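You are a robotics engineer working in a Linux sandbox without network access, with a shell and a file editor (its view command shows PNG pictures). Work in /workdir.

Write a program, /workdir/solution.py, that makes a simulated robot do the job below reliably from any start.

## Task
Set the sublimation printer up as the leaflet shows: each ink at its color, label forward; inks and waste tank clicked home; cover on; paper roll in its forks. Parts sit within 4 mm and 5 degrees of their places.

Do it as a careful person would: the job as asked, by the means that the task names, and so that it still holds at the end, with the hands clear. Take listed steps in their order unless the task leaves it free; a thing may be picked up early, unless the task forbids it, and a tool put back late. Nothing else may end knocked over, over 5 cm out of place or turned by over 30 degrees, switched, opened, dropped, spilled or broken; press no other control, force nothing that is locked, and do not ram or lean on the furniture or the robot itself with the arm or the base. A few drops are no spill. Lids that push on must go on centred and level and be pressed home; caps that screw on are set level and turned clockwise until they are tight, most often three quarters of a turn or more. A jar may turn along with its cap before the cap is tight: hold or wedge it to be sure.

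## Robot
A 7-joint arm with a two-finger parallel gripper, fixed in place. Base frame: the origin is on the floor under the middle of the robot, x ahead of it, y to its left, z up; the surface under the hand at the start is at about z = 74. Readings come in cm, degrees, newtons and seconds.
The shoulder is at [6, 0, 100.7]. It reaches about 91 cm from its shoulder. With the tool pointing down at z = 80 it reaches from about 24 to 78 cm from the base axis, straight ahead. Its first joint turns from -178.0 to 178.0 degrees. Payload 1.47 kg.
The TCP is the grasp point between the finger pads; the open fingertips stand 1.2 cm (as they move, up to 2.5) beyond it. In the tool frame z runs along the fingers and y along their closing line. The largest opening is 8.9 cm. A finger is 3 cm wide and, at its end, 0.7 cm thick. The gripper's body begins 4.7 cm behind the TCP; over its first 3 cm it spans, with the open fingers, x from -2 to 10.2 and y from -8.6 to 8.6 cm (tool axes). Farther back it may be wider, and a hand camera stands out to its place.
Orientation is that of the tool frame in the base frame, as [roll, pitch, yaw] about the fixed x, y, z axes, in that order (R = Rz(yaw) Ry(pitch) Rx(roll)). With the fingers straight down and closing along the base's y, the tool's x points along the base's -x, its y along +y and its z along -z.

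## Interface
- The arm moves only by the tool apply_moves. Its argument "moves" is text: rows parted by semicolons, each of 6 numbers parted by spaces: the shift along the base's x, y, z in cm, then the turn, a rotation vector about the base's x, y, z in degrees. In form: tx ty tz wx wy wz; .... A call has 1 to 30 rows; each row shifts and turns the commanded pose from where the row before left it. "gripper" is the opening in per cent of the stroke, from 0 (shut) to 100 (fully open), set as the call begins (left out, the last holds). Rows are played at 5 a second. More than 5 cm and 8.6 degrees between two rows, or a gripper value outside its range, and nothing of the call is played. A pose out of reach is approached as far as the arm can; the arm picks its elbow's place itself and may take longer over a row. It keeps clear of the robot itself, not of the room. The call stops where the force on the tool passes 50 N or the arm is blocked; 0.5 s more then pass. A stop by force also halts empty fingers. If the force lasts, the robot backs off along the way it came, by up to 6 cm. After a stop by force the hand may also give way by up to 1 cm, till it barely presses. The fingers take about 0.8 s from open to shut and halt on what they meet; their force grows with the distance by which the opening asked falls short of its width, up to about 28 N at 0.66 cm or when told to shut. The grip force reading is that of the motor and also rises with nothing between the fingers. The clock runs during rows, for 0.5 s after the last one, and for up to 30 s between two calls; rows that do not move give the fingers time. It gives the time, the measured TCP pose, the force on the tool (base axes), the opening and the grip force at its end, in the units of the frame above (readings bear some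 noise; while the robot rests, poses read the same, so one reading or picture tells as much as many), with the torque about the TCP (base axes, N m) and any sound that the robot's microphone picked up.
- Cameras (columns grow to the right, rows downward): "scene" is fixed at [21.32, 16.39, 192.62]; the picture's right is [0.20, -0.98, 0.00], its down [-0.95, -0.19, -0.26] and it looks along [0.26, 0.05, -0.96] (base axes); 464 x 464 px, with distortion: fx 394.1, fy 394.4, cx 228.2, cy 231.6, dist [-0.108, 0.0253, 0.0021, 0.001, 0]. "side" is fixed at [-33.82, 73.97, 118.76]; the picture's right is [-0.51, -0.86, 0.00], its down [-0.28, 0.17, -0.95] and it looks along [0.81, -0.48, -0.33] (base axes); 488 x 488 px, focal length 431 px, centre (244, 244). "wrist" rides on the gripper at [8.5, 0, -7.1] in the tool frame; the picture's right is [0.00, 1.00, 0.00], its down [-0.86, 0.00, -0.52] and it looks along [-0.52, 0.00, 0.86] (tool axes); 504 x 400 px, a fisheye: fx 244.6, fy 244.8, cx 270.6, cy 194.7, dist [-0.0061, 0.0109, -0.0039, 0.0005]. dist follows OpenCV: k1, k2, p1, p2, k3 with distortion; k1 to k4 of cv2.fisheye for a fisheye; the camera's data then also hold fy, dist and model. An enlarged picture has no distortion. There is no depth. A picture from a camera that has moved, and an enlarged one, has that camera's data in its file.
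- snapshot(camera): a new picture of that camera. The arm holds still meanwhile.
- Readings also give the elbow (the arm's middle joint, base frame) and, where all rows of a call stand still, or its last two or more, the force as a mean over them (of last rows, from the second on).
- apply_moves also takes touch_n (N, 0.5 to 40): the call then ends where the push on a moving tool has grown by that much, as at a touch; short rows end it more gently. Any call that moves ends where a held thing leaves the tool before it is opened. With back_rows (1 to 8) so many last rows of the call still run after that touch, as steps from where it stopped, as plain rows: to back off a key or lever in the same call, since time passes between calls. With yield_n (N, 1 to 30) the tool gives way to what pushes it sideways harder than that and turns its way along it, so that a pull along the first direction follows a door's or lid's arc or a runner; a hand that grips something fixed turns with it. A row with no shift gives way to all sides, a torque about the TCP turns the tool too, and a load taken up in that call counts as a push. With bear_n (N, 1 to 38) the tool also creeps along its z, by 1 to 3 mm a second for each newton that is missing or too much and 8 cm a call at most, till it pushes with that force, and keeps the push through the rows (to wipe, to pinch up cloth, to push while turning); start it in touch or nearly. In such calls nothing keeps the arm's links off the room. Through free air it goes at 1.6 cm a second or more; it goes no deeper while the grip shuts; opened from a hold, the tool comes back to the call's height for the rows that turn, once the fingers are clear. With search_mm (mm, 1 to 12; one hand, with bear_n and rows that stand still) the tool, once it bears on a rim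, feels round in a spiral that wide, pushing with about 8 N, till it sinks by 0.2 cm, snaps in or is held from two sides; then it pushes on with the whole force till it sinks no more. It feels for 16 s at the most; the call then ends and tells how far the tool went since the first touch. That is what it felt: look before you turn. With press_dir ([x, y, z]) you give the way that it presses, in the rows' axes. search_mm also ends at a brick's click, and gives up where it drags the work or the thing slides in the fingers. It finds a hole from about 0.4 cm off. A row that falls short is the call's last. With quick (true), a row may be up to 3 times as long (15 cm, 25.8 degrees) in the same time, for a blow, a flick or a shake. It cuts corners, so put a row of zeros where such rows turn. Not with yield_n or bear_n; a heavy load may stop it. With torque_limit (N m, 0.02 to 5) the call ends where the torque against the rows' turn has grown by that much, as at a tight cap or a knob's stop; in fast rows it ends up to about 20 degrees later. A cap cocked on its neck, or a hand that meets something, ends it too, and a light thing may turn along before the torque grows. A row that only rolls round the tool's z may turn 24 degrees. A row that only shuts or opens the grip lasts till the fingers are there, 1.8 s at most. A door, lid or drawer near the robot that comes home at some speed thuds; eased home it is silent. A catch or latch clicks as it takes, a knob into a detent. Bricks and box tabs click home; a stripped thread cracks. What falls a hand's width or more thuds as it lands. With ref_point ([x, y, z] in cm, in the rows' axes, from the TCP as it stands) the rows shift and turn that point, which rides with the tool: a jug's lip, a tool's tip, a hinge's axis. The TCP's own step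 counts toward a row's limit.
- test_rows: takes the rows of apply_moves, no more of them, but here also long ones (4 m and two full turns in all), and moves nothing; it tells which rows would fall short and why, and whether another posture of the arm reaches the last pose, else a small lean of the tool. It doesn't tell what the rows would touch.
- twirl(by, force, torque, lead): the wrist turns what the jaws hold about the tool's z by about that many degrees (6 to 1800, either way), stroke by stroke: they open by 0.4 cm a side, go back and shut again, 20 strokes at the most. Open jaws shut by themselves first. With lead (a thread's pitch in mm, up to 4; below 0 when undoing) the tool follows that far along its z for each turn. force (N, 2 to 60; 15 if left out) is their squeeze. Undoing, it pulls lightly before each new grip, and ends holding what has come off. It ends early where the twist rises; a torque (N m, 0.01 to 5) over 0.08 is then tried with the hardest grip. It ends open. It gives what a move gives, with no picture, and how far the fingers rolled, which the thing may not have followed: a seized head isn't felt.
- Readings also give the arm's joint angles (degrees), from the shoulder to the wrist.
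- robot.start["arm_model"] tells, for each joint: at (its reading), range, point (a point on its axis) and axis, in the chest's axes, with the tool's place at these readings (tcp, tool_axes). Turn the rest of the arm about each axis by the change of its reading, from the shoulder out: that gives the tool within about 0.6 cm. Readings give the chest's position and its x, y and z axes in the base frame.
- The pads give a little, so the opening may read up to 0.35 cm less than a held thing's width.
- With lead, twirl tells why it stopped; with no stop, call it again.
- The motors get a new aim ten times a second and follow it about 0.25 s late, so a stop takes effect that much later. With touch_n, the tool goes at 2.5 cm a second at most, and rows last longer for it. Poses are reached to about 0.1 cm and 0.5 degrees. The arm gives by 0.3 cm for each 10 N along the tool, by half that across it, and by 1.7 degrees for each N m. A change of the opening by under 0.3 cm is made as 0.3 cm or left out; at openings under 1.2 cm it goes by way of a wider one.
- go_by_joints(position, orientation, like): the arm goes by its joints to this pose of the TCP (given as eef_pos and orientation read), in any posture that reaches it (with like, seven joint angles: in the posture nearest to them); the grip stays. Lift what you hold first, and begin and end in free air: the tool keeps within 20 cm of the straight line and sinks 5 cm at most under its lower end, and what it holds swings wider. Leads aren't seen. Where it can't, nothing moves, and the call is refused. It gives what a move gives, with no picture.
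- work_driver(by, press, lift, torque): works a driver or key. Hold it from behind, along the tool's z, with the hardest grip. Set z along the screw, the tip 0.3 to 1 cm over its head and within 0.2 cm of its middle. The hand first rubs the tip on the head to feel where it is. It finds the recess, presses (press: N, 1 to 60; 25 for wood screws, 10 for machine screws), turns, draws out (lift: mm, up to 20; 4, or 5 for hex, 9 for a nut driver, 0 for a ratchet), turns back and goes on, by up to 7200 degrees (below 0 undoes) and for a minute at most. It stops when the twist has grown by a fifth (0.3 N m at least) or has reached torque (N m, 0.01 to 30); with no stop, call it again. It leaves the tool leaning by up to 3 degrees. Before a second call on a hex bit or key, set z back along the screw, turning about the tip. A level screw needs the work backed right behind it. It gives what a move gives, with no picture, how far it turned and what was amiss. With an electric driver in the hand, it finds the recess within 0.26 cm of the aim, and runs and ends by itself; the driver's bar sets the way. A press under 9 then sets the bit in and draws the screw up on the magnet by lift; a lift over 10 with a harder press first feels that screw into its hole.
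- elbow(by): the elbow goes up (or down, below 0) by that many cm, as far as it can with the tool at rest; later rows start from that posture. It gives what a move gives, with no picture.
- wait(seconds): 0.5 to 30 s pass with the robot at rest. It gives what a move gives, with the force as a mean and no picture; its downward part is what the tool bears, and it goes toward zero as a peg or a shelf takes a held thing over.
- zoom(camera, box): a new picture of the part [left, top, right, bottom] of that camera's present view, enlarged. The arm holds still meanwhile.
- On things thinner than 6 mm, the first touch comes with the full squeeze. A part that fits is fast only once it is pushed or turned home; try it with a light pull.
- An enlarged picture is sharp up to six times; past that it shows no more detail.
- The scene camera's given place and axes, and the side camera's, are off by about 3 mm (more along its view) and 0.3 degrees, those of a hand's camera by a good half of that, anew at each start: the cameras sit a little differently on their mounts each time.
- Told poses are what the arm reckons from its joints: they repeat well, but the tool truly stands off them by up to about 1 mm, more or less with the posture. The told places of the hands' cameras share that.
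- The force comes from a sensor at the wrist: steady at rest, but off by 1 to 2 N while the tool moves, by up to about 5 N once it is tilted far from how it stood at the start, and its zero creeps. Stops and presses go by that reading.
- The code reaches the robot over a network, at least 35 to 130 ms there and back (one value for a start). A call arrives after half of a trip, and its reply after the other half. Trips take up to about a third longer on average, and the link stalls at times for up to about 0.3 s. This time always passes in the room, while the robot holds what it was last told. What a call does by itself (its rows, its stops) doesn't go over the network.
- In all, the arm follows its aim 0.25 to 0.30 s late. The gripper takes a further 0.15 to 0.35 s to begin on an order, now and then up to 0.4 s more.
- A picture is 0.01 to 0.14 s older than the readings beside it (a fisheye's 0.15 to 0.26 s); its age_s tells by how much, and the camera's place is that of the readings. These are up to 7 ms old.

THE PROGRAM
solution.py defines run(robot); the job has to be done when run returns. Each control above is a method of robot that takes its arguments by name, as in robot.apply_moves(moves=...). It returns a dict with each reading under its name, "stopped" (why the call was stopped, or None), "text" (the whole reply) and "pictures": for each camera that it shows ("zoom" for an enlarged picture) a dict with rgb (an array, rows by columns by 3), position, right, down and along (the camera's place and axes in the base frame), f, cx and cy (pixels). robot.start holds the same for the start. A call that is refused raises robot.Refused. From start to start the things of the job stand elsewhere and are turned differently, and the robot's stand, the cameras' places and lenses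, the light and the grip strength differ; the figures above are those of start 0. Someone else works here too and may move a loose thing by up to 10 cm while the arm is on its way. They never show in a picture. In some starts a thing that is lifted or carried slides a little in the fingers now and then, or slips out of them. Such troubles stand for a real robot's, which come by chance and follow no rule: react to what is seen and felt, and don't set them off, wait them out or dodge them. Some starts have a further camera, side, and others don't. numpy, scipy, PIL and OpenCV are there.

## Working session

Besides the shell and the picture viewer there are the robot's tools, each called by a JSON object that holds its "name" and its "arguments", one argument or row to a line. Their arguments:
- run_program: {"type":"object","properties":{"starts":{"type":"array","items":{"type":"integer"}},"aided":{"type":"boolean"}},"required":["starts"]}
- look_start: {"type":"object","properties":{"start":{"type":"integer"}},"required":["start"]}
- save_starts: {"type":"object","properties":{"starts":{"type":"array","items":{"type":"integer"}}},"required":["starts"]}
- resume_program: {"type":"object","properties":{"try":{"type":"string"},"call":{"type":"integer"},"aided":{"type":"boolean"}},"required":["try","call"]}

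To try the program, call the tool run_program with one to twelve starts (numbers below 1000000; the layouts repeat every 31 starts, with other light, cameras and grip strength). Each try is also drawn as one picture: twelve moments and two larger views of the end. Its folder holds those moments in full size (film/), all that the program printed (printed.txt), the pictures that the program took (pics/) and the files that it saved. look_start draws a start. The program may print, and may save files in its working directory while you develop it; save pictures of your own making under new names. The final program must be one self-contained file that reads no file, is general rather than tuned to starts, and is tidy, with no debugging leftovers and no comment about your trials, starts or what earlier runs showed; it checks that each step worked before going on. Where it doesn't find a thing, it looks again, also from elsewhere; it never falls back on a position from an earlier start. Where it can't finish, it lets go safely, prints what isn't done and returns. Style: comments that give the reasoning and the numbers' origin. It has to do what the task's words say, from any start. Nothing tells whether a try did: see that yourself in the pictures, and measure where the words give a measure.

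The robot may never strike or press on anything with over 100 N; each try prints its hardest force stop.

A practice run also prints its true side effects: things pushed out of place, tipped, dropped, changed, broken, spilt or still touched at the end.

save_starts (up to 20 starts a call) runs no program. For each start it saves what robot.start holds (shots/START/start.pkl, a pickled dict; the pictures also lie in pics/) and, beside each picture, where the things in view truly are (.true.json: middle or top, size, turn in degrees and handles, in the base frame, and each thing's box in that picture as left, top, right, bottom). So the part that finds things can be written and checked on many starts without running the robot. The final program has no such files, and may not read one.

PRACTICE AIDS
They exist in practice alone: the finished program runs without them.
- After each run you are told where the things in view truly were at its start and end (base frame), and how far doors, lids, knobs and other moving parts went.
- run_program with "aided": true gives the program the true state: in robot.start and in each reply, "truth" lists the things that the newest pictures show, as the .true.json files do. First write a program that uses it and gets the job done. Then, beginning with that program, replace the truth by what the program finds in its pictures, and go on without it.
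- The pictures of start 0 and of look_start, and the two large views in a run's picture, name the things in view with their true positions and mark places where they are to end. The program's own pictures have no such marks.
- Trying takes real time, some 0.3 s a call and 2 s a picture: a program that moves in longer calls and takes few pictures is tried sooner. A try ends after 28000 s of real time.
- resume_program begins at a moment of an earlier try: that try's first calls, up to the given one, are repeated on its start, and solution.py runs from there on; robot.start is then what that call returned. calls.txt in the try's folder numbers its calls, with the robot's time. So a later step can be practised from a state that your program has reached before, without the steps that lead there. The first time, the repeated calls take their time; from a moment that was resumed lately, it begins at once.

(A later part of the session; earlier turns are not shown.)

{"name": "run_program", "arguments": {
  "starts": [0,2,3,4,5,6,7,8,9,10,11,12],
  "aided": true
}}

```text
start 0: the program crashed; ended at 2 s after 2 calls; force stops 0; side effects: none; picture: runs/010_start0/film.png
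truly, at the start (base frame, cm): ink bay cover middle [38.6, 59.6, 76.9], turned -84.0 degrees; transfer paper roll middle [62.7, 5.4, 76.8], turned 36.0 degrees; waste ink tank middle [82.5, -1.0, 76.9], turned -116.0 degrees; black ink cartridge middle [24.4, 49.9, 75.1], turned 142.0 degrees; cyan ink cartridge middle [30.3, 18.0, 75.1], turned -127.0 degrees; magenta ink cartridge middle [24.6, 25.8, 75.1], turned -1.0 degrees; yellow ink cartridge middle [38.5, 11.8, 75.1], turned -120.0 degrees; sublimation printer middle [47.6, 27.8, 81.8], turned -45.0 degrees
truly, at the end (base frame, cm): ink bay cover middle [38.6, 59.6, 76.9], turned -84.0 degrees; transfer paper roll middle [62.7, 5.4, 76.8], turned 36.0 degrees; waste ink tank middle [82.5, -1.0, 76.9], turned -116.0 degrees; black ink cartridge middle [24.4, 49.9, 75.1], turned 142.0 degrees; cyan ink cartridge middle [30.3, 18.0, 75.1], turned -127.0 degrees; magenta ink cartridge middle [24.6, 25.8, 75.1], turned -1.0 degrees; yellow ink cartridge middle [38.5, 11.8, 75.1], turned -120.0 degrees
[[ -0.6   0.5   0.6  42.9]
 [  0.6   0.8   0.    0. ]
 [ -0.5   0.4  -0.8 117.3]
 [  0.    0.    0.    1. ]]
[0.   0.   0.01 0.01 0.   0.   0.   0.   0.   0.   0.   0.01 0.04 0.09
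 0.12 0.16 0.15 0.13 0.13 0.13 0.1  0.1  0.05 0.   0.   0.   0.   0.
 0.  ] [12. 11. 11. 10.  8.  5.  2. -2. -5. -7. -7. -5. -2.  2.  5.  8. 10. 11.
 11. 12. 11. 10.  8.  6.  3. -0. -4. -7. -7.] [  90.   -50.     0.   140.     0.    50.  -140.7]
Traceback (most recent call last):
  File "solution.py", line 16, in run
    th={t['name']:t for t in r['truth']}; t=th['sublimation printer']; Pr=shift(*t['centre'][:2],74)@turn(Z,t['yaw'])
                                            ~~^^^^^^^^^^^^^^^^^^^^^^^
KeyError: 'sublimation printer'

start 2: the program crashed; ended at 2 s after 2 calls; force stops 0; side effects: none; picture: runs/010_start2/film.png
truly, at the start (base frame, cm): ink bay cover middle [67.1, 3.9, 76.9], turned 141.0 degrees; transfer paper roll middle [50.6, -62.9, 77.7], turned -1.0 degrees; waste ink tank middle [53.1, -51.2, 76.9], turned 79.0 degrees; black ink cartridge middle [58.0, 16.4, 75.1], turned 28.0 degrees; cyan ink cartridge middle [35.4, 3.9, 75.1], turned 65.0 degrees; magenta ink cartridge middle [46.2, 14.4, 75.1], turned 147.0 degrees; yellow ink cartridge middle [35.1, -9.1, 75.1], turned -102.0 degrees
truly, at the end (base frame, cm): ink bay cover middle [67.1, 3.9, 76.9], turned 141.0 degrees; transfer paper roll middle [50.6, -62.9, 77.7], turned -1.0 degrees; waste ink tank middle [53.1, -51.2, 76.9], turned 79.0 degrees; black ink cartridge middle [58.0, 16.4, 75.1], turned 28.0 degrees; cyan ink cartridge middle [35.4, 3.9, 75.1], turned 65.0 degrees; magenta ink cartridge middle [46.2, 14.4, 75.1], turned 147.0 degrees; yellow ink cartridge middle [35.1, -9.1, 75.1], turned -102.0 degrees
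[[ -0.3  -0.7   0.6  42.9]
 [ -0.9   0.3   0.    0. ]
 [ -0.2  -0.6  -0.8 117.3]
 [  0.    0.    0.    1. ]]
[0.   0.   0.   0.   0.   0.   0.03 0.06 0.07 0.08 0.1  0.13 0.14 0.14
 0.09 0.03 0.   0.   0.   0.   0.   0.   0.   0.   0.   0.   0.   0.
 0.  ] [12. 11. 11. 10.  8.  5.  2. -2. -5. -7. -7. -5. -2.  2.  5.  8. 10. 11.
 11. 12. 11. 10.  8.  6.  3.  0. -4. -7. -7.] [-90.  -50.    0.  140.    0.   50.  109.5]
Traceback (most recent call last):
  File "solution.py", line 16, in run
    th={t['name']:t for t in r['truth']}; t=th['sublimation printer']; Pr=shift(*t['centre'][:2],74)@turn(Z,t['yaw'])
                                            ~~^^^^^^^^^^^^^^^^^^^^^^^
KeyError: 'sublimation printer'

start 3: the program crashed; ended at 2 s after 2 calls; force stops 0; side effects: none; picture: runs/010_start3/film.png
truly, at the start (base frame, cm): ink bay cover middle [54.5, -5.5, 76.9], turned -36.0 degrees; transfer paper roll middle [8.3, -70.9, 77.7], turned -40.0 degrees; waste ink tank middle [18.2, -58.8, 76.9], turned 130.0 degrees; black ink cartridge middle [39.7, -9.9, 75.1], turned 109.0 degrees; cyan ink cartridge middle [62.5, -36.2, 75.1], turned 45.0 degrees; magenta ink cartridge middle [54.2, -20.6, 75.1], turned -7.0 degrees; yellow ink cartridge middle [70.3, -25.1, 75.1], turned 82.0 degrees; sublimation printer middle [34.9, -40.5, 81.8], turned -135.0 degrees
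truly, at the end (base frame, cm): ink bay cover middle [54.5, -5.5, 76.9], turned -36.0 degrees; transfer paper roll middle [8.3, -70.9, 77.7], turned -40.0 degrees; waste ink tank middle [18.2, -58.8, 76.9], turned 130.0 degrees; black ink cartridge middle [39.7, -9.9, 75.1], turned 109.0 degrees; cyan ink cartridge middle [62.5, -36.2, 75.1], turned 45.0 degrees; magenta ink cartridge middle [54.2, -20.6, 75.1], turned -7.0 degrees; yellow ink cartridge middle [70.3, -25.1, 75.1], turned 82.0 degrees
[[ -0.   -0.8   0.6  42.9]
 [ -1.    0.    0.    0. ]
 [ -0.   -0.6  -0.8 117.3]
 [  0.    0.    0.    1. ]]
[0.   0.   0.   0.   0.04 0.08 0.1  0.09 0.1  0.11 0.15 0.15 0.13 0.09
 0.02 0.   0.   0.   0.   0.   0.   0.   0.   0.   0.   0.   0.   0.
 0.02] [12. 11. 11. 10.  8.  5.  2. -2. -5. -7. -7. -5. -2.  2.  5.  8. 10. 11.
 11. 12. 11. 10.  8.  6.  3.  0. -4. -7. -7.] [-110.   -50.     0.   140.     0.    50.    91.7]
Traceback (most recent call last):
  File "solution.py", line 16, in run
    th={t['name']:t for t in r['truth']}; t=th['sublimation printer']; Pr=shift(*t['centre'][:2],74)@turn(Z,t['yaw'])
                                            ~~^^^^^^^^^^^^^^^^^^^^^^^
KeyError: 'sublimation printer'

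start 4: the program crashed; ended at 3 s after 2 calls; force stops 0; side effects: none; picture: runs/010_start4/film.png
truly, at the start (base frame, cm): ink bay cover middle [75.0, 12.9, 76.9], turned 133.0 degrees; transfer paper roll middle [70.0, -55.8, 77.7], turned -19.0 degrees; waste ink tank middle [59.6, -43.0, 76.9], turned -7.0 degrees; black ink cartridge middle [44.6, 14.7, 75.1], turned -84.0 degrees; cyan ink cartridge middle [53.2, 6.8, 75.1], turned 77.0 degrees; magenta ink cartridge middle [45.6, -18.8, 75.1], turned 115.0 degrees; yellow ink cartridge middle [63.5, 13.8, 75.1], turned 90.0 degrees; sublimation printer middle [63.3, -19.0, 81.8], turned -90.0 degrees
truly, at the end (base frame, cm): ink bay cover middle [75.0, 12.9, 76.9], turned 133.0 degrees; transfer paper roll middle [70.0, -55.8, 77.7], turned -19.0 degrees; waste ink tank middle [59.6, -43.0, 76.9], turned -7.0 degrees; black ink cartridge middle [44.6, 14.7, 75.1], turned -84.0 degrees; cyan ink cartridge middle [53.2, 6.8, 75.1], turned 77.0 degrees; magenta ink cartridge middle [45.6, -18.8, 75.1], turned 115.0 degrees; yellow ink cartridge middle [63.5, 13.8, 75.1], turned 90.0 degrees
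[[ -0.6  -0.5   0.6  42.9]
 [ -0.7   0.7  -0.   -0. ]
 [ -0.5  -0.4  -0.8 117.3]
 [  0.    0.    0.    1. ]]
[0.   0.   0.   0.   0.   0.   0.   0.02 0.05 0.1  0.11 0.12 0.12 0.11
 0.13 0.1  0.06 0.03 0.   0.   0.   0.   0.   0.   0.   0.   0.   0.
 0.01] [12. 11. 11. 10.  8.  5.  2. -2. -5. -7. -7. -5. -2.  2.  5.  8. 10. 11.
 11. 12. 11. 10.  8.  6.  3.  0. -4. -7. -7.] [-90.  -50.    0.  140.    0.   50.  137.3]
Traceback (most recent call last):
  File "solution.py", line 16, in run
    th={t['name']:t for t in r['truth']}; t=th['sublimation printer']; Pr=shift(*t['centre'][:2],74)@turn(Z,t['yaw'])
                                            ~~^^^^^^^^^^^^^^^^^^^^^^^
KeyError: 'sublimation printer'

start 5: the program crashed; ended at 3 s after 3 calls; force stops 0; side effects: none; picture: runs/010_start5/film.png
truly, at the start (base frame, cm): ink bay cover middle [42.8, 56.9, 76.9], turned 33.0 degrees; transfer paper roll middle [82.1, 15.0, 76.8], turned -132.0 degrees; waste ink tank middle [60.8, 10.3, 76.9], turned -72.0 degrees; black ink cartridge middle [49.3, 47.9, 75.1], turned 130.0 degrees; cyan ink cartridge middle [46.9, 27.5, 75.1], turned -47.0 degrees; magenta ink cartridge middle [70.5, 51.2, 75.1], turned -131.0 degrees; yellow ink cartridge middle [37.7, 38.4, 75.1], turned -92.0 degrees; sublimation printer middle [65.3, 31.3, 81.8], turned -45.0 degrees
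truly, at the end (base frame, cm): ink bay cover middle [42.8, 56.9, 76.9], turned 33.0 degrees; transfer paper roll middle [82.1, 15.0, 76.8], turned -132.0 degrees; waste ink tank middle [60.8, 10.3, 76.9], turned -72.0 degrees; black ink cartridge middle [49.3, 47.9, 75.1], turned 130.0 degrees; cyan ink cartridge middle [46.9, 27.5, 75.1], turned -47.0 degrees; magenta ink cartridge middle [70.5, 51.2, 75.1], turned -131.0 degrees; yellow ink cartridge middle [37.7, 38.4, 75.1], turned -92.0 degrees
[[ -0.6   0.5   0.6  42.9]
 [  0.7   0.7   0.    0. ]
 [ -0.5   0.4  -0.8 117.3]
 [  0.    0.    0.    1. ]]
[0.   0.   0.   0.   0.   0.   0.   0.   0.   0.   0.   0.   0.   0.01
 0.04 0.06 0.06 0.06 0.08 0.07 0.05 0.02 0.   0.   0.   0.   0.   0.
 0.  ] [12. 11. 11. 10.  8.  5.  2. -2. -5. -7. -7. -5. -2.  2.  5.  8. 10. 11.
 11. 12. 11. 10.  8.  5.  3. -0. -4. -7. -7.] [  80.   -50.     0.   140.     0.    50.  -137.5]
Traceback (most recent call last):
  File "solution.py", line 16, in run
    th={t['name']:t for t in r['truth']}; t=th['sublimation printer']; Pr=shift(*t['centre'][:2],74)@turn(Z,t['yaw'])
                                            ~~^^^^^^^^^^^^^^^^^^^^^^^
KeyError: 'sublimation printer'

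start 6: the program crashed; ended at 3 s after 3 calls; force stops 0; side effects: none; picture: runs/010_start6/film.png
truly, at the start (base frame, cm): ink bay cover middle [24.7, 54.2, 76.9], turned -146.0 degrees; transfer paper roll middle [57.5, 12.8, 76.8], turned 45.0 degrees; waste ink tank middle [25.4, 25.3, 76.9], turned -116.0 degrees; black ink cartridge middle [5.3, 54.3, 75.1], turned 23.0 degrees; cyan ink cartridge middle [28.4, 74.4, 75.1], turned -143.0 degrees; magenta ink cartridge middle [14.2, 35.7, 75.1], turned -131.0 degrees; yellow ink cartridge middle [8.6, 45.1, 75.1], turned -125.0 degrees; sublimation printer middle [40.5, 34.9, 81.8], turned -45.0 degrees
truly, at the end (base frame, cm): ink bay cover middle [24.7, 54.2, 76.9], turned -146.0 degrees; transfer paper roll middle [57.5, 12.8, 76.8], turned 45.0 degrees; waste ink tank middle [25.4, 25.3, 76.9], turned -116.0 degrees; black ink cartridge middle [5.3, 54.3, 75.1], turned 23.0 degrees; cyan ink cartridge middle [28.4, 74.4, 75.1], turned -143.0 degrees; magenta ink cartridge middle [14.2, 35.7, 75.1], turned -131.0 degrees; yellow ink cartridge middle [8.6, 45.1, 75.1], turned -125.0 degrees
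[[ -0.6   0.5   0.6  42.8]
 [  0.6   0.8  -0.   -0. ]
 [ -0.5   0.4  -0.8 117.3]
 [  0.    0.    0.    1. ]]
[0.04 0.04 0.02 0.02 0.   0.   0.   0.   0.   0.   0.   0.   0.   0.
 0.   0.03 0.08 0.15 0.19 0.18 0.18 0.16 0.13 0.12 0.09 0.06 0.02 0.
 0.  ] [12. 11. 11. 10.  8.  5.  2. -2. -5. -7. -7. -5. -2.  2.  5.  8. 10. 11.
 11. 12. 11. 10.  8.  5.  3. -0. -4. -7. -7.] [   0.   -50.     0.   140.     0.    50.  -140.8]
Traceback (most recent call last):
  File "solution.py", line 16, in run
    th={t['name']:t for t in r['truth']}; t=th['sublimation printer']; Pr=shift(*t['centre'][:2],74)@turn(Z,t['yaw'])
                                            ~~^^^^^^^^^^^^^^^^^^^^^^^
KeyError: 'sublimation printer'

start 7: the program crashed; ended at 1 s after 2 calls; force stops 0; side effects: none; picture: runs/010_start7/film.png
truly, at the start (base frame, cm): ink bay cover middle [34.3, 51.1, 76.9], turned -138.0 degrees; transfer paper roll middle [82.5, 7.8, 77.7], turned 43.0 degrees; waste ink tank middle [54.7, -3.3, 76.9], turned -97.0 degrees; black ink cartridge middle [25.2, 41.1, 75.1], turned 142.0 degrees; cyan ink cartridge middle [17.7, 50.6, 75.1], turned -79.0 degrees; magenta ink cartridge middle [28.8, 62.6, 75.1], turned -110.0 degrees; yellow ink cartridge middle [21.6, 29.5, 75.1], turned 39.0 degrees; sublimation printer middle [47.6, 27.8, 81.8], turned -45.0 degrees
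truly, at the end (base frame, cm): ink bay cover middle [34.3, 51.1, 76.9], turned -138.0 degrees; transfer paper roll middle [82.5, 7.8, 77.7], turned 43.0 degrees; waste ink tank middle [54.7, -3.3, 76.9], turned -97.0 degrees; black ink cartridge middle [25.2, 41.1, 75.1], turned 142.0 degrees; cyan ink cartridge middle [17.7, 50.6, 75.1], turned -79.0 degrees; magenta ink cartridge middle [28.8, 62.6, 75.1], turned -110.0 degrees; yellow ink cartridge middle [21.6, 29.5, 75.1], turned 39.0 degrees
[[ -0.2   0.7   0.6  42.9]
 [  1.    0.3   0.    0. ]
 [ -0.2   0.6  -0.8 117.3]
 [  0.    0.    0.    1. ]]
[0.04 0.03 0.02 0.02 0.   0.   0.   0.   0.   0.   0.   0.02 0.05 0.1
 0.09 0.12 0.15 0.19 0.2  0.17 0.11 0.06 0.02 0.   0.   0.   0.   0.
 0.  ] [12. 11. 11. 10.  8.  5.  2. -2. -5. -7. -7. -5. -2.  2.  5.  8. 10. 11.
 11. 12. 11. 10.  8.  6.  3.  0. -4. -7. -7.] [  90.   -50.     0.   140.     0.    50.  -107.3]
Traceback (most recent call last):
  File "solution.py", line 16, in run
    th={t['name']:t for t in r['truth']}; t=th['sublimation printer']; Pr=shift(*t['centre'][:2],74)@turn(Z,t['yaw'])
                                            ~~^^^^^^^^^^^^^^^^^^^^^^^
KeyError: 'sublimation printer'

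start 8: the program crashed; ended at 3 s after 3 calls; force stops 0; side effects: none; picture: runs/010_start8/film.png
truly, at the start (base frame, cm): ink bay cover middle [46.8, 59.2, 76.9], turned -28.0 degrees; transfer paper roll middle [89.6, 7.2, 77.7], turned 63.0 degrees; waste ink tank middle [67.2, 1.4, 76.9], turned 59.0 degrees; black ink cartridge middle [29.2, 36.6, 75.1], turned -53.0 degrees; cyan ink cartridge middle [25.4, 49.1, 75.1], turned 161.0 degrees; magenta ink cartridge middle [37.1, 52.6, 75.1], turned 116.0 degrees; yellow ink cartridge middle [42.2, 23.1, 75.1], turned -2.0 degrees; sublimation printer middle [58.2, 31.3, 81.8], turned -45.0 degrees
truly, at the end (base frame, cm): ink bay cover middle [46.8, 59.2, 76.9], turned -28.0 degrees; transfer paper roll middle [89.6, 7.2, 77.7], turned 63.0 degrees; waste ink tank middle [67.2, 1.4, 76.9], turned 59.0 degrees; black ink cartridge middle [29.2, 36.6, 75.1], turned -53.0 degrees; cyan ink cartridge middle [25.4, 49.1, 75.1], turned 161.0 degrees; magenta ink cartridge middle [37.1, 52.6, 75.1], turned 116.0 degrees; yellow ink cartridge middle [42.2, 23.1, 75.1], turned -2.0 degrees
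[[ -0.6   0.5   0.6  42.9]
 [  0.7   0.7   0.    0. ]
 [ -0.5   0.4  -0.8 117.3]
 [  0.    0.    0.    1. ]]
[0.01 0.02 0.01 0.01 0.   0.   0.   0.   0.   0.   0.01 0.01 0.04 0.08
 0.12 0.12 0.13 0.1  0.12 0.11 0.11 0.09 0.07 0.03 0.   0.   0.   0.
 0.01] [12. 11. 11. 10.  8.  5.  2. -2. -5. -7. -7. -5. -2.  2.  5.  8. 10. 11.
 11. 12. 11. 10.  8.  5.  3. -0. -4. -7. -7.] [ 100.   -50.     0.   140.     0.    50.  -138.3]
Traceback (most recent call last):
  File "solution.py", line 16, in run
    th={t['name']:t for t in r['truth']}; t=th['sublimation printer']; Pr=shift(*t['centre'][:2],74)@turn(Z,t['yaw'])
                                            ~~^^^^^^^^^^^^^^^^^^^^^^^
KeyError: 'sublimation printer'

start 9: the program crashed; ended at 1 s after 2 calls; force stops 0; side effects: none; picture: runs/010_start9/film.png
truly, at the start (base frame, cm): ink bay cover middle [63.4, 8.3, 76.9], turned 146.0 degrees; transfer paper roll middle [52.9, -47.8, 77.7], turned 22.0 degrees; waste ink tank middle [31.0, -33.3, 76.9], turned -67.0 degrees; black ink cartridge middle [58.2, 18.5, 75.1], turned 0.0 degrees; cyan ink cartridge middle [46.4, 6.6, 75.1], turned 20.0 degrees; magenta ink cartridge middle [30.0, -8.8, 75.1], turned 42.0 degrees; yellow ink cartridge middle [38.3, 21.3, 75.1], turned -129.0 degrees; sublimation printer middle [48.3, -19.0, 81.8], turned -90.0 degrees
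truly, at the end (base frame, cm): ink bay cover middle [63.4, 8.3, 76.9], turned 146.0 degrees; transfer paper roll middle [52.9, -47.8, 77.7], turned 22.0 degrees; waste ink tank middle [31.0, -33.3, 76.9], turned -67.0 degrees; black ink cartridge middle [58.2, 18.5, 75.1], turned 0.0 degrees; cyan ink cartridge middle [46.4, 6.6, 75.1], turned 20.0 degrees; magenta ink cartridge middle [30.0, -8.8, 75.1], turned 42.0 degrees; yellow ink cartridge middle [38.3, 21.3, 75.1], turned -129.0 degrees
[[ -0.4  -0.6   0.6  42.9]
 [ -0.8   0.6   0.    0. ]
 [ -0.4  -0.5  -0.8 117.3]
 [  0.    0.    0.    1. ]]
[0.02 0.01 0.01 0.   0.02 0.06 0.1  0.14 0.19 0.24 0.27 0.23 0.21 0.18
 0.16 0.18 0.16 0.11 0.07 0.02 0.   0.   0.02 0.04 0.07 0.09 0.11 0.09
 0.1 ] [12. 11. 11. 10.  8.  5.  2. -2. -5. -7. -7. -5. -2.  2.  5.  8. 10. 11.
 11. 12. 11. 10.  8.  6.  3.  0. -4. -7. -7.] [-110.   -50.     0.   140.     0.    50.   124.5]
Traceback (most recent call last):
  File "solution.py", line 13, in run
    d.travel(q[k],[Box((-200,200),(-200,200),(0,93))])
    ~~~~~~~~^^^^^^^^^^^^^^^^^^^^^^^^^^^^^^^^^^^^^^^^^^
  File "<string>", line 838, in travel
  File "<string>", line 763, in call
<run_path>.Trouble: refused: it found no way there; nothing moved

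start 10: the program crashed; ended at 4 s after 3 calls; force stops 0; side effects: none; picture: runs/010_start10/film.png
truly, at the start (base frame, cm): ink bay cover middle [30.3, 63.9, 76.9], turned 71.0 degrees; transfer paper roll middle [81.2, 15.6, 77.7], turned 44.0 degrees; waste ink tank middle [65.4, 12.5, 76.9], turned 170.0 degrees; black ink cartridge middle [11.2, 59.6, 75.1], turned 156.0 degrees; cyan ink cartridge middle [32.8, 23.8, 75.1], turned -127.0 degrees; magenta ink cartridge middle [13.0, 48.1, 75.1], turned 38.0 degrees; yellow ink cartridge middle [23.5, 45.2, 75.1], turned -1.0 degrees; sublimation printer middle [47.6, 34.9, 81.8], turned -45.0 degrees
truly, at the end (base frame, cm): ink bay cover middle [30.3, 63.9, 76.9], turned 71.0 degrees; transfer paper roll middle [81.2, 15.6, 77.7], turned 44.0 degrees; waste ink tank middle [65.4, 12.5, 76.9], turned 170.0 degrees; black ink cartridge middle [11.2, 59.6, 75.1], turned 156.0 degrees; cyan ink cartridge middle [32.8, 23.8, 75.1], turned -127.0 degrees; magenta ink cartridge middle [13.0, 48.1, 75.1], turned 38.0 degrees; yellow ink cartridge middle [23.5, 45.2, 75.1], turned -1.0 degrees
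[[ -0.6   0.5   0.6  42.8]
 [  0.6   0.8  -0.    0. ]
 [ -0.5   0.4  -0.8 117.3]
 [  0.    0.    0.    1. ]]
[0.06 0.06 0.06 0.05 0.03 0.02 0.   0.   0.   0.   0.   0.01 0.03 0.07
 0.11 0.12 0.13 0.13 0.15 0.16 0.14 0.12 0.08 0.05 0.   0.   0.   0.
 0.  ] [12. 11. 11. 10.  8.  5.  2. -2. -5. -7. -7. -5. -2.  2.  5.  8. 10. 11.
 11. 12. 11. 10.  8.  5.  3. -0. -4. -7. -7.] [ 100.   -50.     0.   140.     0.    50.  -139.8]
Traceback (most recent call last):
  File "solution.py", line 16, in run
    th={t['name']:t for t in r['truth']}; t=th['sublimation printer']; Pr=shift(*t['centre'][:2],74)@turn(Z,t['yaw'])
                                            ~~^^^^^^^^^^^^^^^^^^^^^^^
KeyError: 'sublimation printer'

start 11: the program crashed; ended at 2 s after 2 calls; force stops 0; side effects: none; picture: runs/010_start11/film.png
truly, at the start (base frame, cm): ink bay cover middle [38.5, 52.7, 76.9], turned -45.0 degrees; transfer paper roll middle [81.3, 6.3, 77.7], turned 47.0 degrees; waste ink tank middle [59.6, -1.5, 76.9], turned -62.0 degrees; black ink cartridge middle [18.4, 37.8, 75.1], turned -69.0 degrees; cyan ink cartridge middle [34.7, 38.6, 75.1], turned 65.0 degrees; magenta ink cartridge middle [37.0, 21.1, 75.1], turned 36.0 degrees; yellow ink cartridge middle [26.1, 47.0, 75.1], turned -10.0 degrees; sublimation printer middle [58.2, 24.3, 81.8], turned -45.0 degrees
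truly, at the end (base frame, cm): ink bay cover middle [38.5, 52.7, 76.9], turned -45.0 degrees; transfer paper roll middle [81.3, 6.3, 77.7], turned 47.0 degrees; waste ink tank middle [59.6, -1.5, 76.9], turned -62.0 degrees; black ink cartridge middle [18.4, 37.8, 75.1], turned -69.0 degrees; cyan ink cartridge middle [34.7, 38.6, 75.1], turned 65.0 degrees; magenta ink cartridge middle [37.0, 21.1, 75.1], turned 36.0 degrees; yellow ink cartridge middle [26.1, 47.0, 75.1], turned -10.0 degrees
[[ -0.4   0.7   0.6  42.8]
 [  0.9   0.5   0.    0. ]
 [ -0.3   0.6  -0.8 117.3]
 [  0.    0.    0.    1. ]]
[0.   0.   0.   0.   0.   0.   0.   0.   0.   0.   0.   0.   0.   0.03
 0.07 0.1  0.1  0.09 0.09 0.1  0.09 0.04 0.   0.   0.   0.   0.   0.
 0.  ] [12. 11. 11. 10.  8.  5.  2. -2. -5. -7. -7. -5. -2.  2.  5.  8. 10. 11.
 11. 12. 11. 10.  8.  6.  3.  0. -4. -7. -7.] [  80.   -50.     0.   140.     0.    50.  -119.5]
Traceback (most recent call last):
  File "solution.py", line 16, in run
    th={t['name']:t for t in r['truth']}; t=th['sublimation printer']; Pr=shift(*t['centre'][:2],74)@turn(Z,t['yaw'])
                                            ~~^^^^^^^^^^^^^^^^^^^^^^^
KeyError: 'sublimation printer'

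start 12: the program crashed; ended at 2 s after 2 calls; force stops 0; side effects: none; picture: runs/010_start12/film.png
truly, at the start (base frame, cm): ink bay cover middle [36.0, 55.5, 76.9], turned -26.0 degrees; transfer paper roll middle [78.8, -5.0, 76.8], turned -128.0 degrees; waste ink tank middle [70.0, 14.7, 76.9], turned 14.0 degrees; black ink cartridge middle [27.7, 48.8, 75.1], turned 131.0 degrees; cyan ink cartridge middle [20.1, 28.9, 75.1], turned 149.0 degrees; magenta ink cartridge middle [9.7, 46.0, 75.1], turned 141.0 degrees; yellow ink cartridge middle [21.1, 42.4, 75.1], turned 12.0 degrees
truly, at the end (base frame, cm): ink bay cover middle [36.0, 55.5, 76.9], turned -26.0 degrees; transfer paper roll middle [78.8, -5.0, 76.8], turned -128.0 degrees; waste ink tank middle [70.0, 14.7, 76.9], turned 14.0 degrees; black ink cartridge middle [27.7, 48.8, 75.1], turned 131.0 degrees; cyan ink cartridge middle [20.1, 28.9, 75.1], turned 149.0 degrees; magenta ink cartridge middle [9.7, 46.0, 75.1], turned 141.0 degrees; yellow ink cartridge middle [21.1, 42.4, 75.1], turned 12.0 degrees
[[-2.000e-01  7.000e-01  6.000e-01  4.280e+01]
 [ 1.000e+00  2.000e-01  0.000e+00  0.000e+00]
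 [-1.000e-01  6.000e-01 -8.000e-01  1.173e+02]
 [ 0.000e+00  0.000e+00  0.000e+00  1.000e+00]]
[0.   0.   0.   0.   0.   0.   0.   0.   0.   0.   0.   0.   0.03 0.07
 0.09 0.11 0.11 0.09 0.12 0.11 0.1  0.06 0.01 0.   0.   0.   0.   0.
 0.  ] [12. 11. 11. 10.  8.  5.  2. -2. -5. -7. -7. -5. -2.  2.  5.  8. 10. 11.
 11. 12. 11. 10.  8.  5.  3.  0. -4. -7. -7.] [  90.   -50.     0.   140.     0.    50.  -101.9]
Traceback (most recent call last):
  File "solution.py", line 16, in run
    th={t['name']:t for t in r['truth']}; t=th['sublimation printer']; Pr=shift(*t['centre'][:2],74)@turn(Z,t['yaw'])
                                            ~~^^^^^^^^^^^^^^^^^^^^^^^
KeyError: 'sublimation printer'
```

```bash
cd /workdir; ls; wc -l src/*.py tools/*.py; cat src/10_geometry.py src/20_arm.py
```

```text
pics
runs
shots
solution.py
src
start0
tools
  118 src/10_geometry.py
  126 src/20_arm.py
   94 src/30_shapes.py
  257 src/40_vision.py
  123 src/50_things.py
  173 src/60_robot.py
  123 tools/dev.py
   34 tools/geo.py
    8 tools/mont.py
   14 tools/old.py
 1070 total
import copy
import itertools

import cv2
import numpy as np
from scipy.spatial import ConvexHull
from scipy.spatial.transform import Rotation

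# ----------------------------------------------------------------------------
# Geometry. Lengths are cm, angles degrees, poses 4 x 4 matrices.
# ----------------------------------------------------------------------------

X, Y, Z = np.eye(3)


def pose(rotation=None, position=(0, 0, 0)):
    m = np.eye(4)
    m[:3, 3] = position
    if rotation is not None:
        m[:3, :3] = rotation
    return m


def shift(x, y=None, z=None):
    return pose(None, x if y is None else (x, y, z))


def turn(axis, degrees):
    return pose(cv2.Rodrigues(np.radians(degrees) * np.asarray(axis, float))[0])


def nudge(v):
    """The pose of a shift v[:3] and a rotation vector v[3:]."""
    return shift(v[:3]) @ turn(v[3:], 1.0)


def inverse(m):
    return pose(m[:3, :3].T, -m[:3, :3].T @ m[:3, 3])


def apply(m, points):
    """Points through one pose, or through each of a stack of poses."""
    points = np.asarray(points, float)
    if m.ndim == 2:
        return points @ m[:3, :3].T + m[:3, 3]
    return points @ m[:, :3, :3].transpose(0, 2, 1) + m[:, None, :3, 3]


def difference(a, b):
    """The shift and the rotation vector, in outer axes, that take pose a to pose b."""
    rotation = Rotation.from_matrix(b[:3, :3] @ a[:3, :3].T).as_rotvec(degrees=True)
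    return np.r_[b[:3, 3] - a[:3, 3], rotation]


def length(v):
    return np.linalg.norm(v, axis=-1)


def unit(v):
    v = np.asarray(v, float)
    return v / np.maximum(length(v), 1e-9)[..., None]


def axes_from(z, y):
    """The rotation whose z is given and whose y comes nearest to the given one."""
    z = unit(z)
    x = unit(np.cross(y, z))
    return np.c_[x, np.cross(z, x), z]


def grid(*values):
    return np.array(list(itertools.product(*values)), float)


class Box:
    """A box given by its ranges along the axes of a frame."""

    def __init__(self, xs, ys, zs, frame=np.eye(4)):
        ranges = np.sort(np.array([xs, ys, zs], float), axis=1)
        self.half = (ranges[:, 1] - ranges[:, 0]) / 2
        self.frame = frame @ shift(ranges.mean(axis=1))

    def at(self, frame, grown=0.0):
        return Box(*[(-h, h) for h in self.half + grown], frame @ self.frame)

    def surface(self, spacing):
        """Points on all faces, corners included."""
        points = grid(*[np.linspace(-h, h, int(np.ceil(2 * h / spacing)) + 1) for h in self.half])
        return apply(self.frame, points[(np.abs(points) > self.half - 1e-6).any(axis=1)])

    def distance(self, points):
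        """Signed distance of points from the box."""
        out = np.abs(apply(inverse(self.frame), points)) - self.half
        return length(np.maximum(out, 0)) + np.minimum(out.max(axis=-1), 0)

    def hides(self, eye, points):
        """Whether the box stands between the eye and each point."""
        local = inverse(self.frame)
        start = apply(local, eye)
        ray = apply(local, points) - start
        ray = np.where(np.abs(ray) < 1e-9, 1e-9, ray)
        a, b = (-self.half - start) / ray, (self.half - start) / ray
        enter, leave = np.minimum(a, b).max(axis=-1), np.maximum(a, b).min(axis=-1)
        return (enter < leave) & (enter < 1) & (leave > 0)


def gaps(points, radii, boxes):
    """For each set of balls (sets, balls, 3), its smallest gap to any of the boxes."""
    least = np.full(len(points), 99.0)
    middle = points.mean(axis=1)
    reach = (length(points - middle[:, None]) + radii).max(axis=1)
    for box in boxes:
        near = box.distance(middle) - reach < np.minimum(least, 6.0)
        if near.any():
            least[near] = np.minimum(least[near], (box.distance(points[near]) - radii).min(axis=1))
    return least


# ----------------------------------------------------------------------------
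# The hand's shape and the arm's kinematics.
# ----------------------------------------------------------------------------

FULL_OPENING = 8.89


def fingertip(opening):
    """How far the fingertips stand beyond the TCP.

    The fingers ride on links 5.5 cm long, which gives the data sheet's 1.2 cm
    when open and 2.5 cm at most.
    """
    return np.sqrt(5.5 ** 2 - (opening / 2 - 0.9) ** 2) - 3.0


def hand_boxes(opening):
    """The hand in the tool frame, measured from pictures of it: fingers first, then the rest."""
    tip, inner = fingertip(opening), opening / 2
    boxes = []
    for s in (1, -1):
        boxes += [Box((-1.6, 1.6), (s * inner, s * (inner + 0.7)), (tip - 4.0, tip)),
                  Box((-0.9, 0.9), (s * inner, s * (inner + 1.35)), (tip - 4.0, tip - 0.8))]
    for s in (1, -1):
        boxes += [Box((-1.5, 1.5), (s * (inner - 0.1), s * (inner + 1.7)), (-5.0, tip - 4.0)),
                  Box((-0.7, 0.7), (s * inner, s * (inner + 3.0)), (-8.5, tip - 4.7)),
                  Box((-0.7, 0.7), (s * inner, s * (5.6 + 0.34 * opening)), (-8.5, tip - 6.0))]
    return boxes + [Box((-2.3, 2.3), (-5, 5), (-8, -4.7)), Box((-3.1, 3.1), (-5, 5), (-11.5, -8)),
                    Box((-3.7, 3.7), (-4.6, 4.6), (-15, -11.5)), Box((-5.6, -3), (-2, 2), (-12.2, -7.8))]


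def hand_balls(opening):
    """The hand as balls (centres, radii): its boxes' surfaces, the camera on its stalk, the flange."""
    points = np.vstack([box.surface(2.1) for box in hand_boxes(opening)])
    balls = np.array([[9.2, 0, -8.2, 1.9], [7.0, 0, -9.9, 1.0], [5.0, 0, -11.3, 1.2], [0, -4.7, -16.6, 1.4],
                      [0, 0, -16.5, 4.2], [0, 0, -20, 4.6], [0, 0, -24, 4.8], [0, 0, -27, 4.8]])
    return np.vstack([points, balls[:, :3]]), np.r_[np.zeros(len(points)), balls[:, 3]]


def tool_pose(reading):
    rotation = Rotation.from_euler("xyz", reading["orientation"], degrees=True).as_matrix()
    return pose(rotation, reading["eef_pos"])


class Arm:
    """Forward and inverse kinematics for many postures at once, from the robot's own arm model."""

    LINK_RADII = np.array([7.0, 8.0, 7.0, 7.0, 7.0, 7.5, 5.0])

    def __init__(self, start):
        model = start["arm_model"]
        chest = pose(np.array(start["chest axes"]).T, start["chest position"])
        self.zero = np.array(model["at"], float)
        self.points = apply(chest, model["point"])
        self.axes = unit(np.array(model["axis"]) @ chest[:3, :3].T)
        self.tool = tool_pose(start)
        self.shoulder = self.points[1]
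        # Room is left at each joint's ends for the small moves that follow a plan.
        self.limits = np.array(model["range"], float) + [7, -7]
        self.limits[3, 0] = 33  # the elbow is straight at 23 degrees

    def forward(self, q):
        """Tool poses, and a point and the axis of each joint, for postures q (n, 7)."""
        q = np.atleast_2d(q)
        frame = np.tile(np.eye(4), (len(q), 1, 1))
        points, axes = np.empty((2, len(q), 7, 3))
        for i, (point, axis) in enumerate(zip(self.points, self.axes)):
            points[:, i] = frame[:, :3, :3] @ point + frame[:, :3, 3]
            axes[:, i] = frame[:, :3, :3] @ axis
            k = np.cross(np.eye(3), axis)
            angle = np.radians(q[:, i] - self.zero[i])[:, None, None]
            joint = np.tile(np.eye(4), (len(q), 1, 1))
            joint[:, :3, :3] += np.sin(angle) * k + (1 - np.cos(angle)) * (k @ k)
            joint[:, :3, 3] = point - joint[:, :3, :3] @ point
            frame = frame @ joint
        return frame @ self.tool, points, axes

    def links(self, points):
        """Centres of the balls that stand for the upper arm, the elbow, the forearm and the wrist."""
        shoulder, elbow, wrist, flange = points[:, 1], points[:, 3], points[:, 5], points[:, 6]
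        forearm = [elbow + t * (wrist - elbow) for t in (0, 0.25, 0.5, 0.75, 1)]
        return np.stack([(shoulder + elbow) / 2] + forearm + [flange], axis=1)

    def strain(self, q):
        """A cost for nearing joint limits and for swinging the elbow out sideways."""
        room = np.minimum(q - self.limits[:, 0], self.limits[:, 1] - q)
        return (np.maximum(1 - room / 22, 0) ** 2).sum(axis=-1) + (q[..., 2] / 70) ** 2

    def reach(self, goals, q, rounds=30, relax=True):
        """Damped least squares from postures q to the goals; gives postures and which got there."""
        q = np.array(q, float)
        for step in range(rounds):
            tool, points, axes = self.forward(q)
            spin = Rotation.from_matrix(goals[:, :3, :3] @ tool[:, :3, :3].transpose(0, 2, 1)).as_rotvec()
            error = np.c_[(goals[:, :3, 3] - tool[:, :3, 3]) / 30, spin]  # 30 cm count as one radian
            jac = np.concatenate([np.cross(axes, tool[:, None, :3, 3] - points) / 30, axes], axis=2)
            low, high = q - self.limits[:, 0], self.limits[:, 1] - q
            mobility = np.where(np.minimum(low, high) < 0.5, 0.03, 1.0)[:, :, None]
            wish = np.zeros_like(q)
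            if relax and step < rounds - 6:
                wish = np.radians(0.4 * (np.maximum(22 - low, 0) - np.maximum(22 - high, 0)))
                wish[:, 2] -= np.radians(0.08 * q[:, 2])
            rest = error - np.einsum("nj,njk->nk", wish, jac)
            gram = jac.transpose(0, 2, 1) @ (mobility * jac) + 3e-4 * np.eye(6)
            move = np.degrees(wish + (mobility * jac @ np.linalg.solve(gram, rest[:, :, None]))[:, :, 0])
            move *= 25 / np.maximum(np.abs(move).max(axis=1, keepdims=True), 25)
            q = np.clip(q + move, self.limits[:, 0], self.limits[:, 1])
        return q, length(error) < 0.003

    def postures(self, goals):
        """Elbow-up postures for each goal, from seeds all round the wrist: (goal's index, posture)."""
        goals = np.asarray(goals)
        wrist = goals[:, :3, 3] - 24.7 * goals[:, :3, 2] - self.shoulder  # 24.7 cm: TCP to the wrist's plane
        index = np.repeat(np.flatnonzero(length(wrist) < 72.5), 9)  # 64.9 cm of arm and 7.6 of wrist offset
        if not len(index):
            return index, np.zeros((0, 7))
        q = np.tile([0.0, 15, 0, 90, 0, 80, 0], (len(index), 1))
        q[:, 0] = np.degrees(np.arctan2(wrist[index, 1], wrist[index, 0]))
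        q[:, [4, 6]] = np.tile(grid((-70, 0, 70), (-125, 0, 125)), (len(index) // 9, 1))
        q, reached = self.reach(goals[index], q)
        reached &= (self.forward(q)[1][:, 3, 2] > self.shoulder[2] - 6) & (np.abs(q[:, 2]) < 100)
        index, q = index[reached], q[reached]
        _, first = np.unique(np.c_[index, np.round(q[:, [4, 6]] / 40)], axis=0, return_index=True)
        return index[first], q[first]
```

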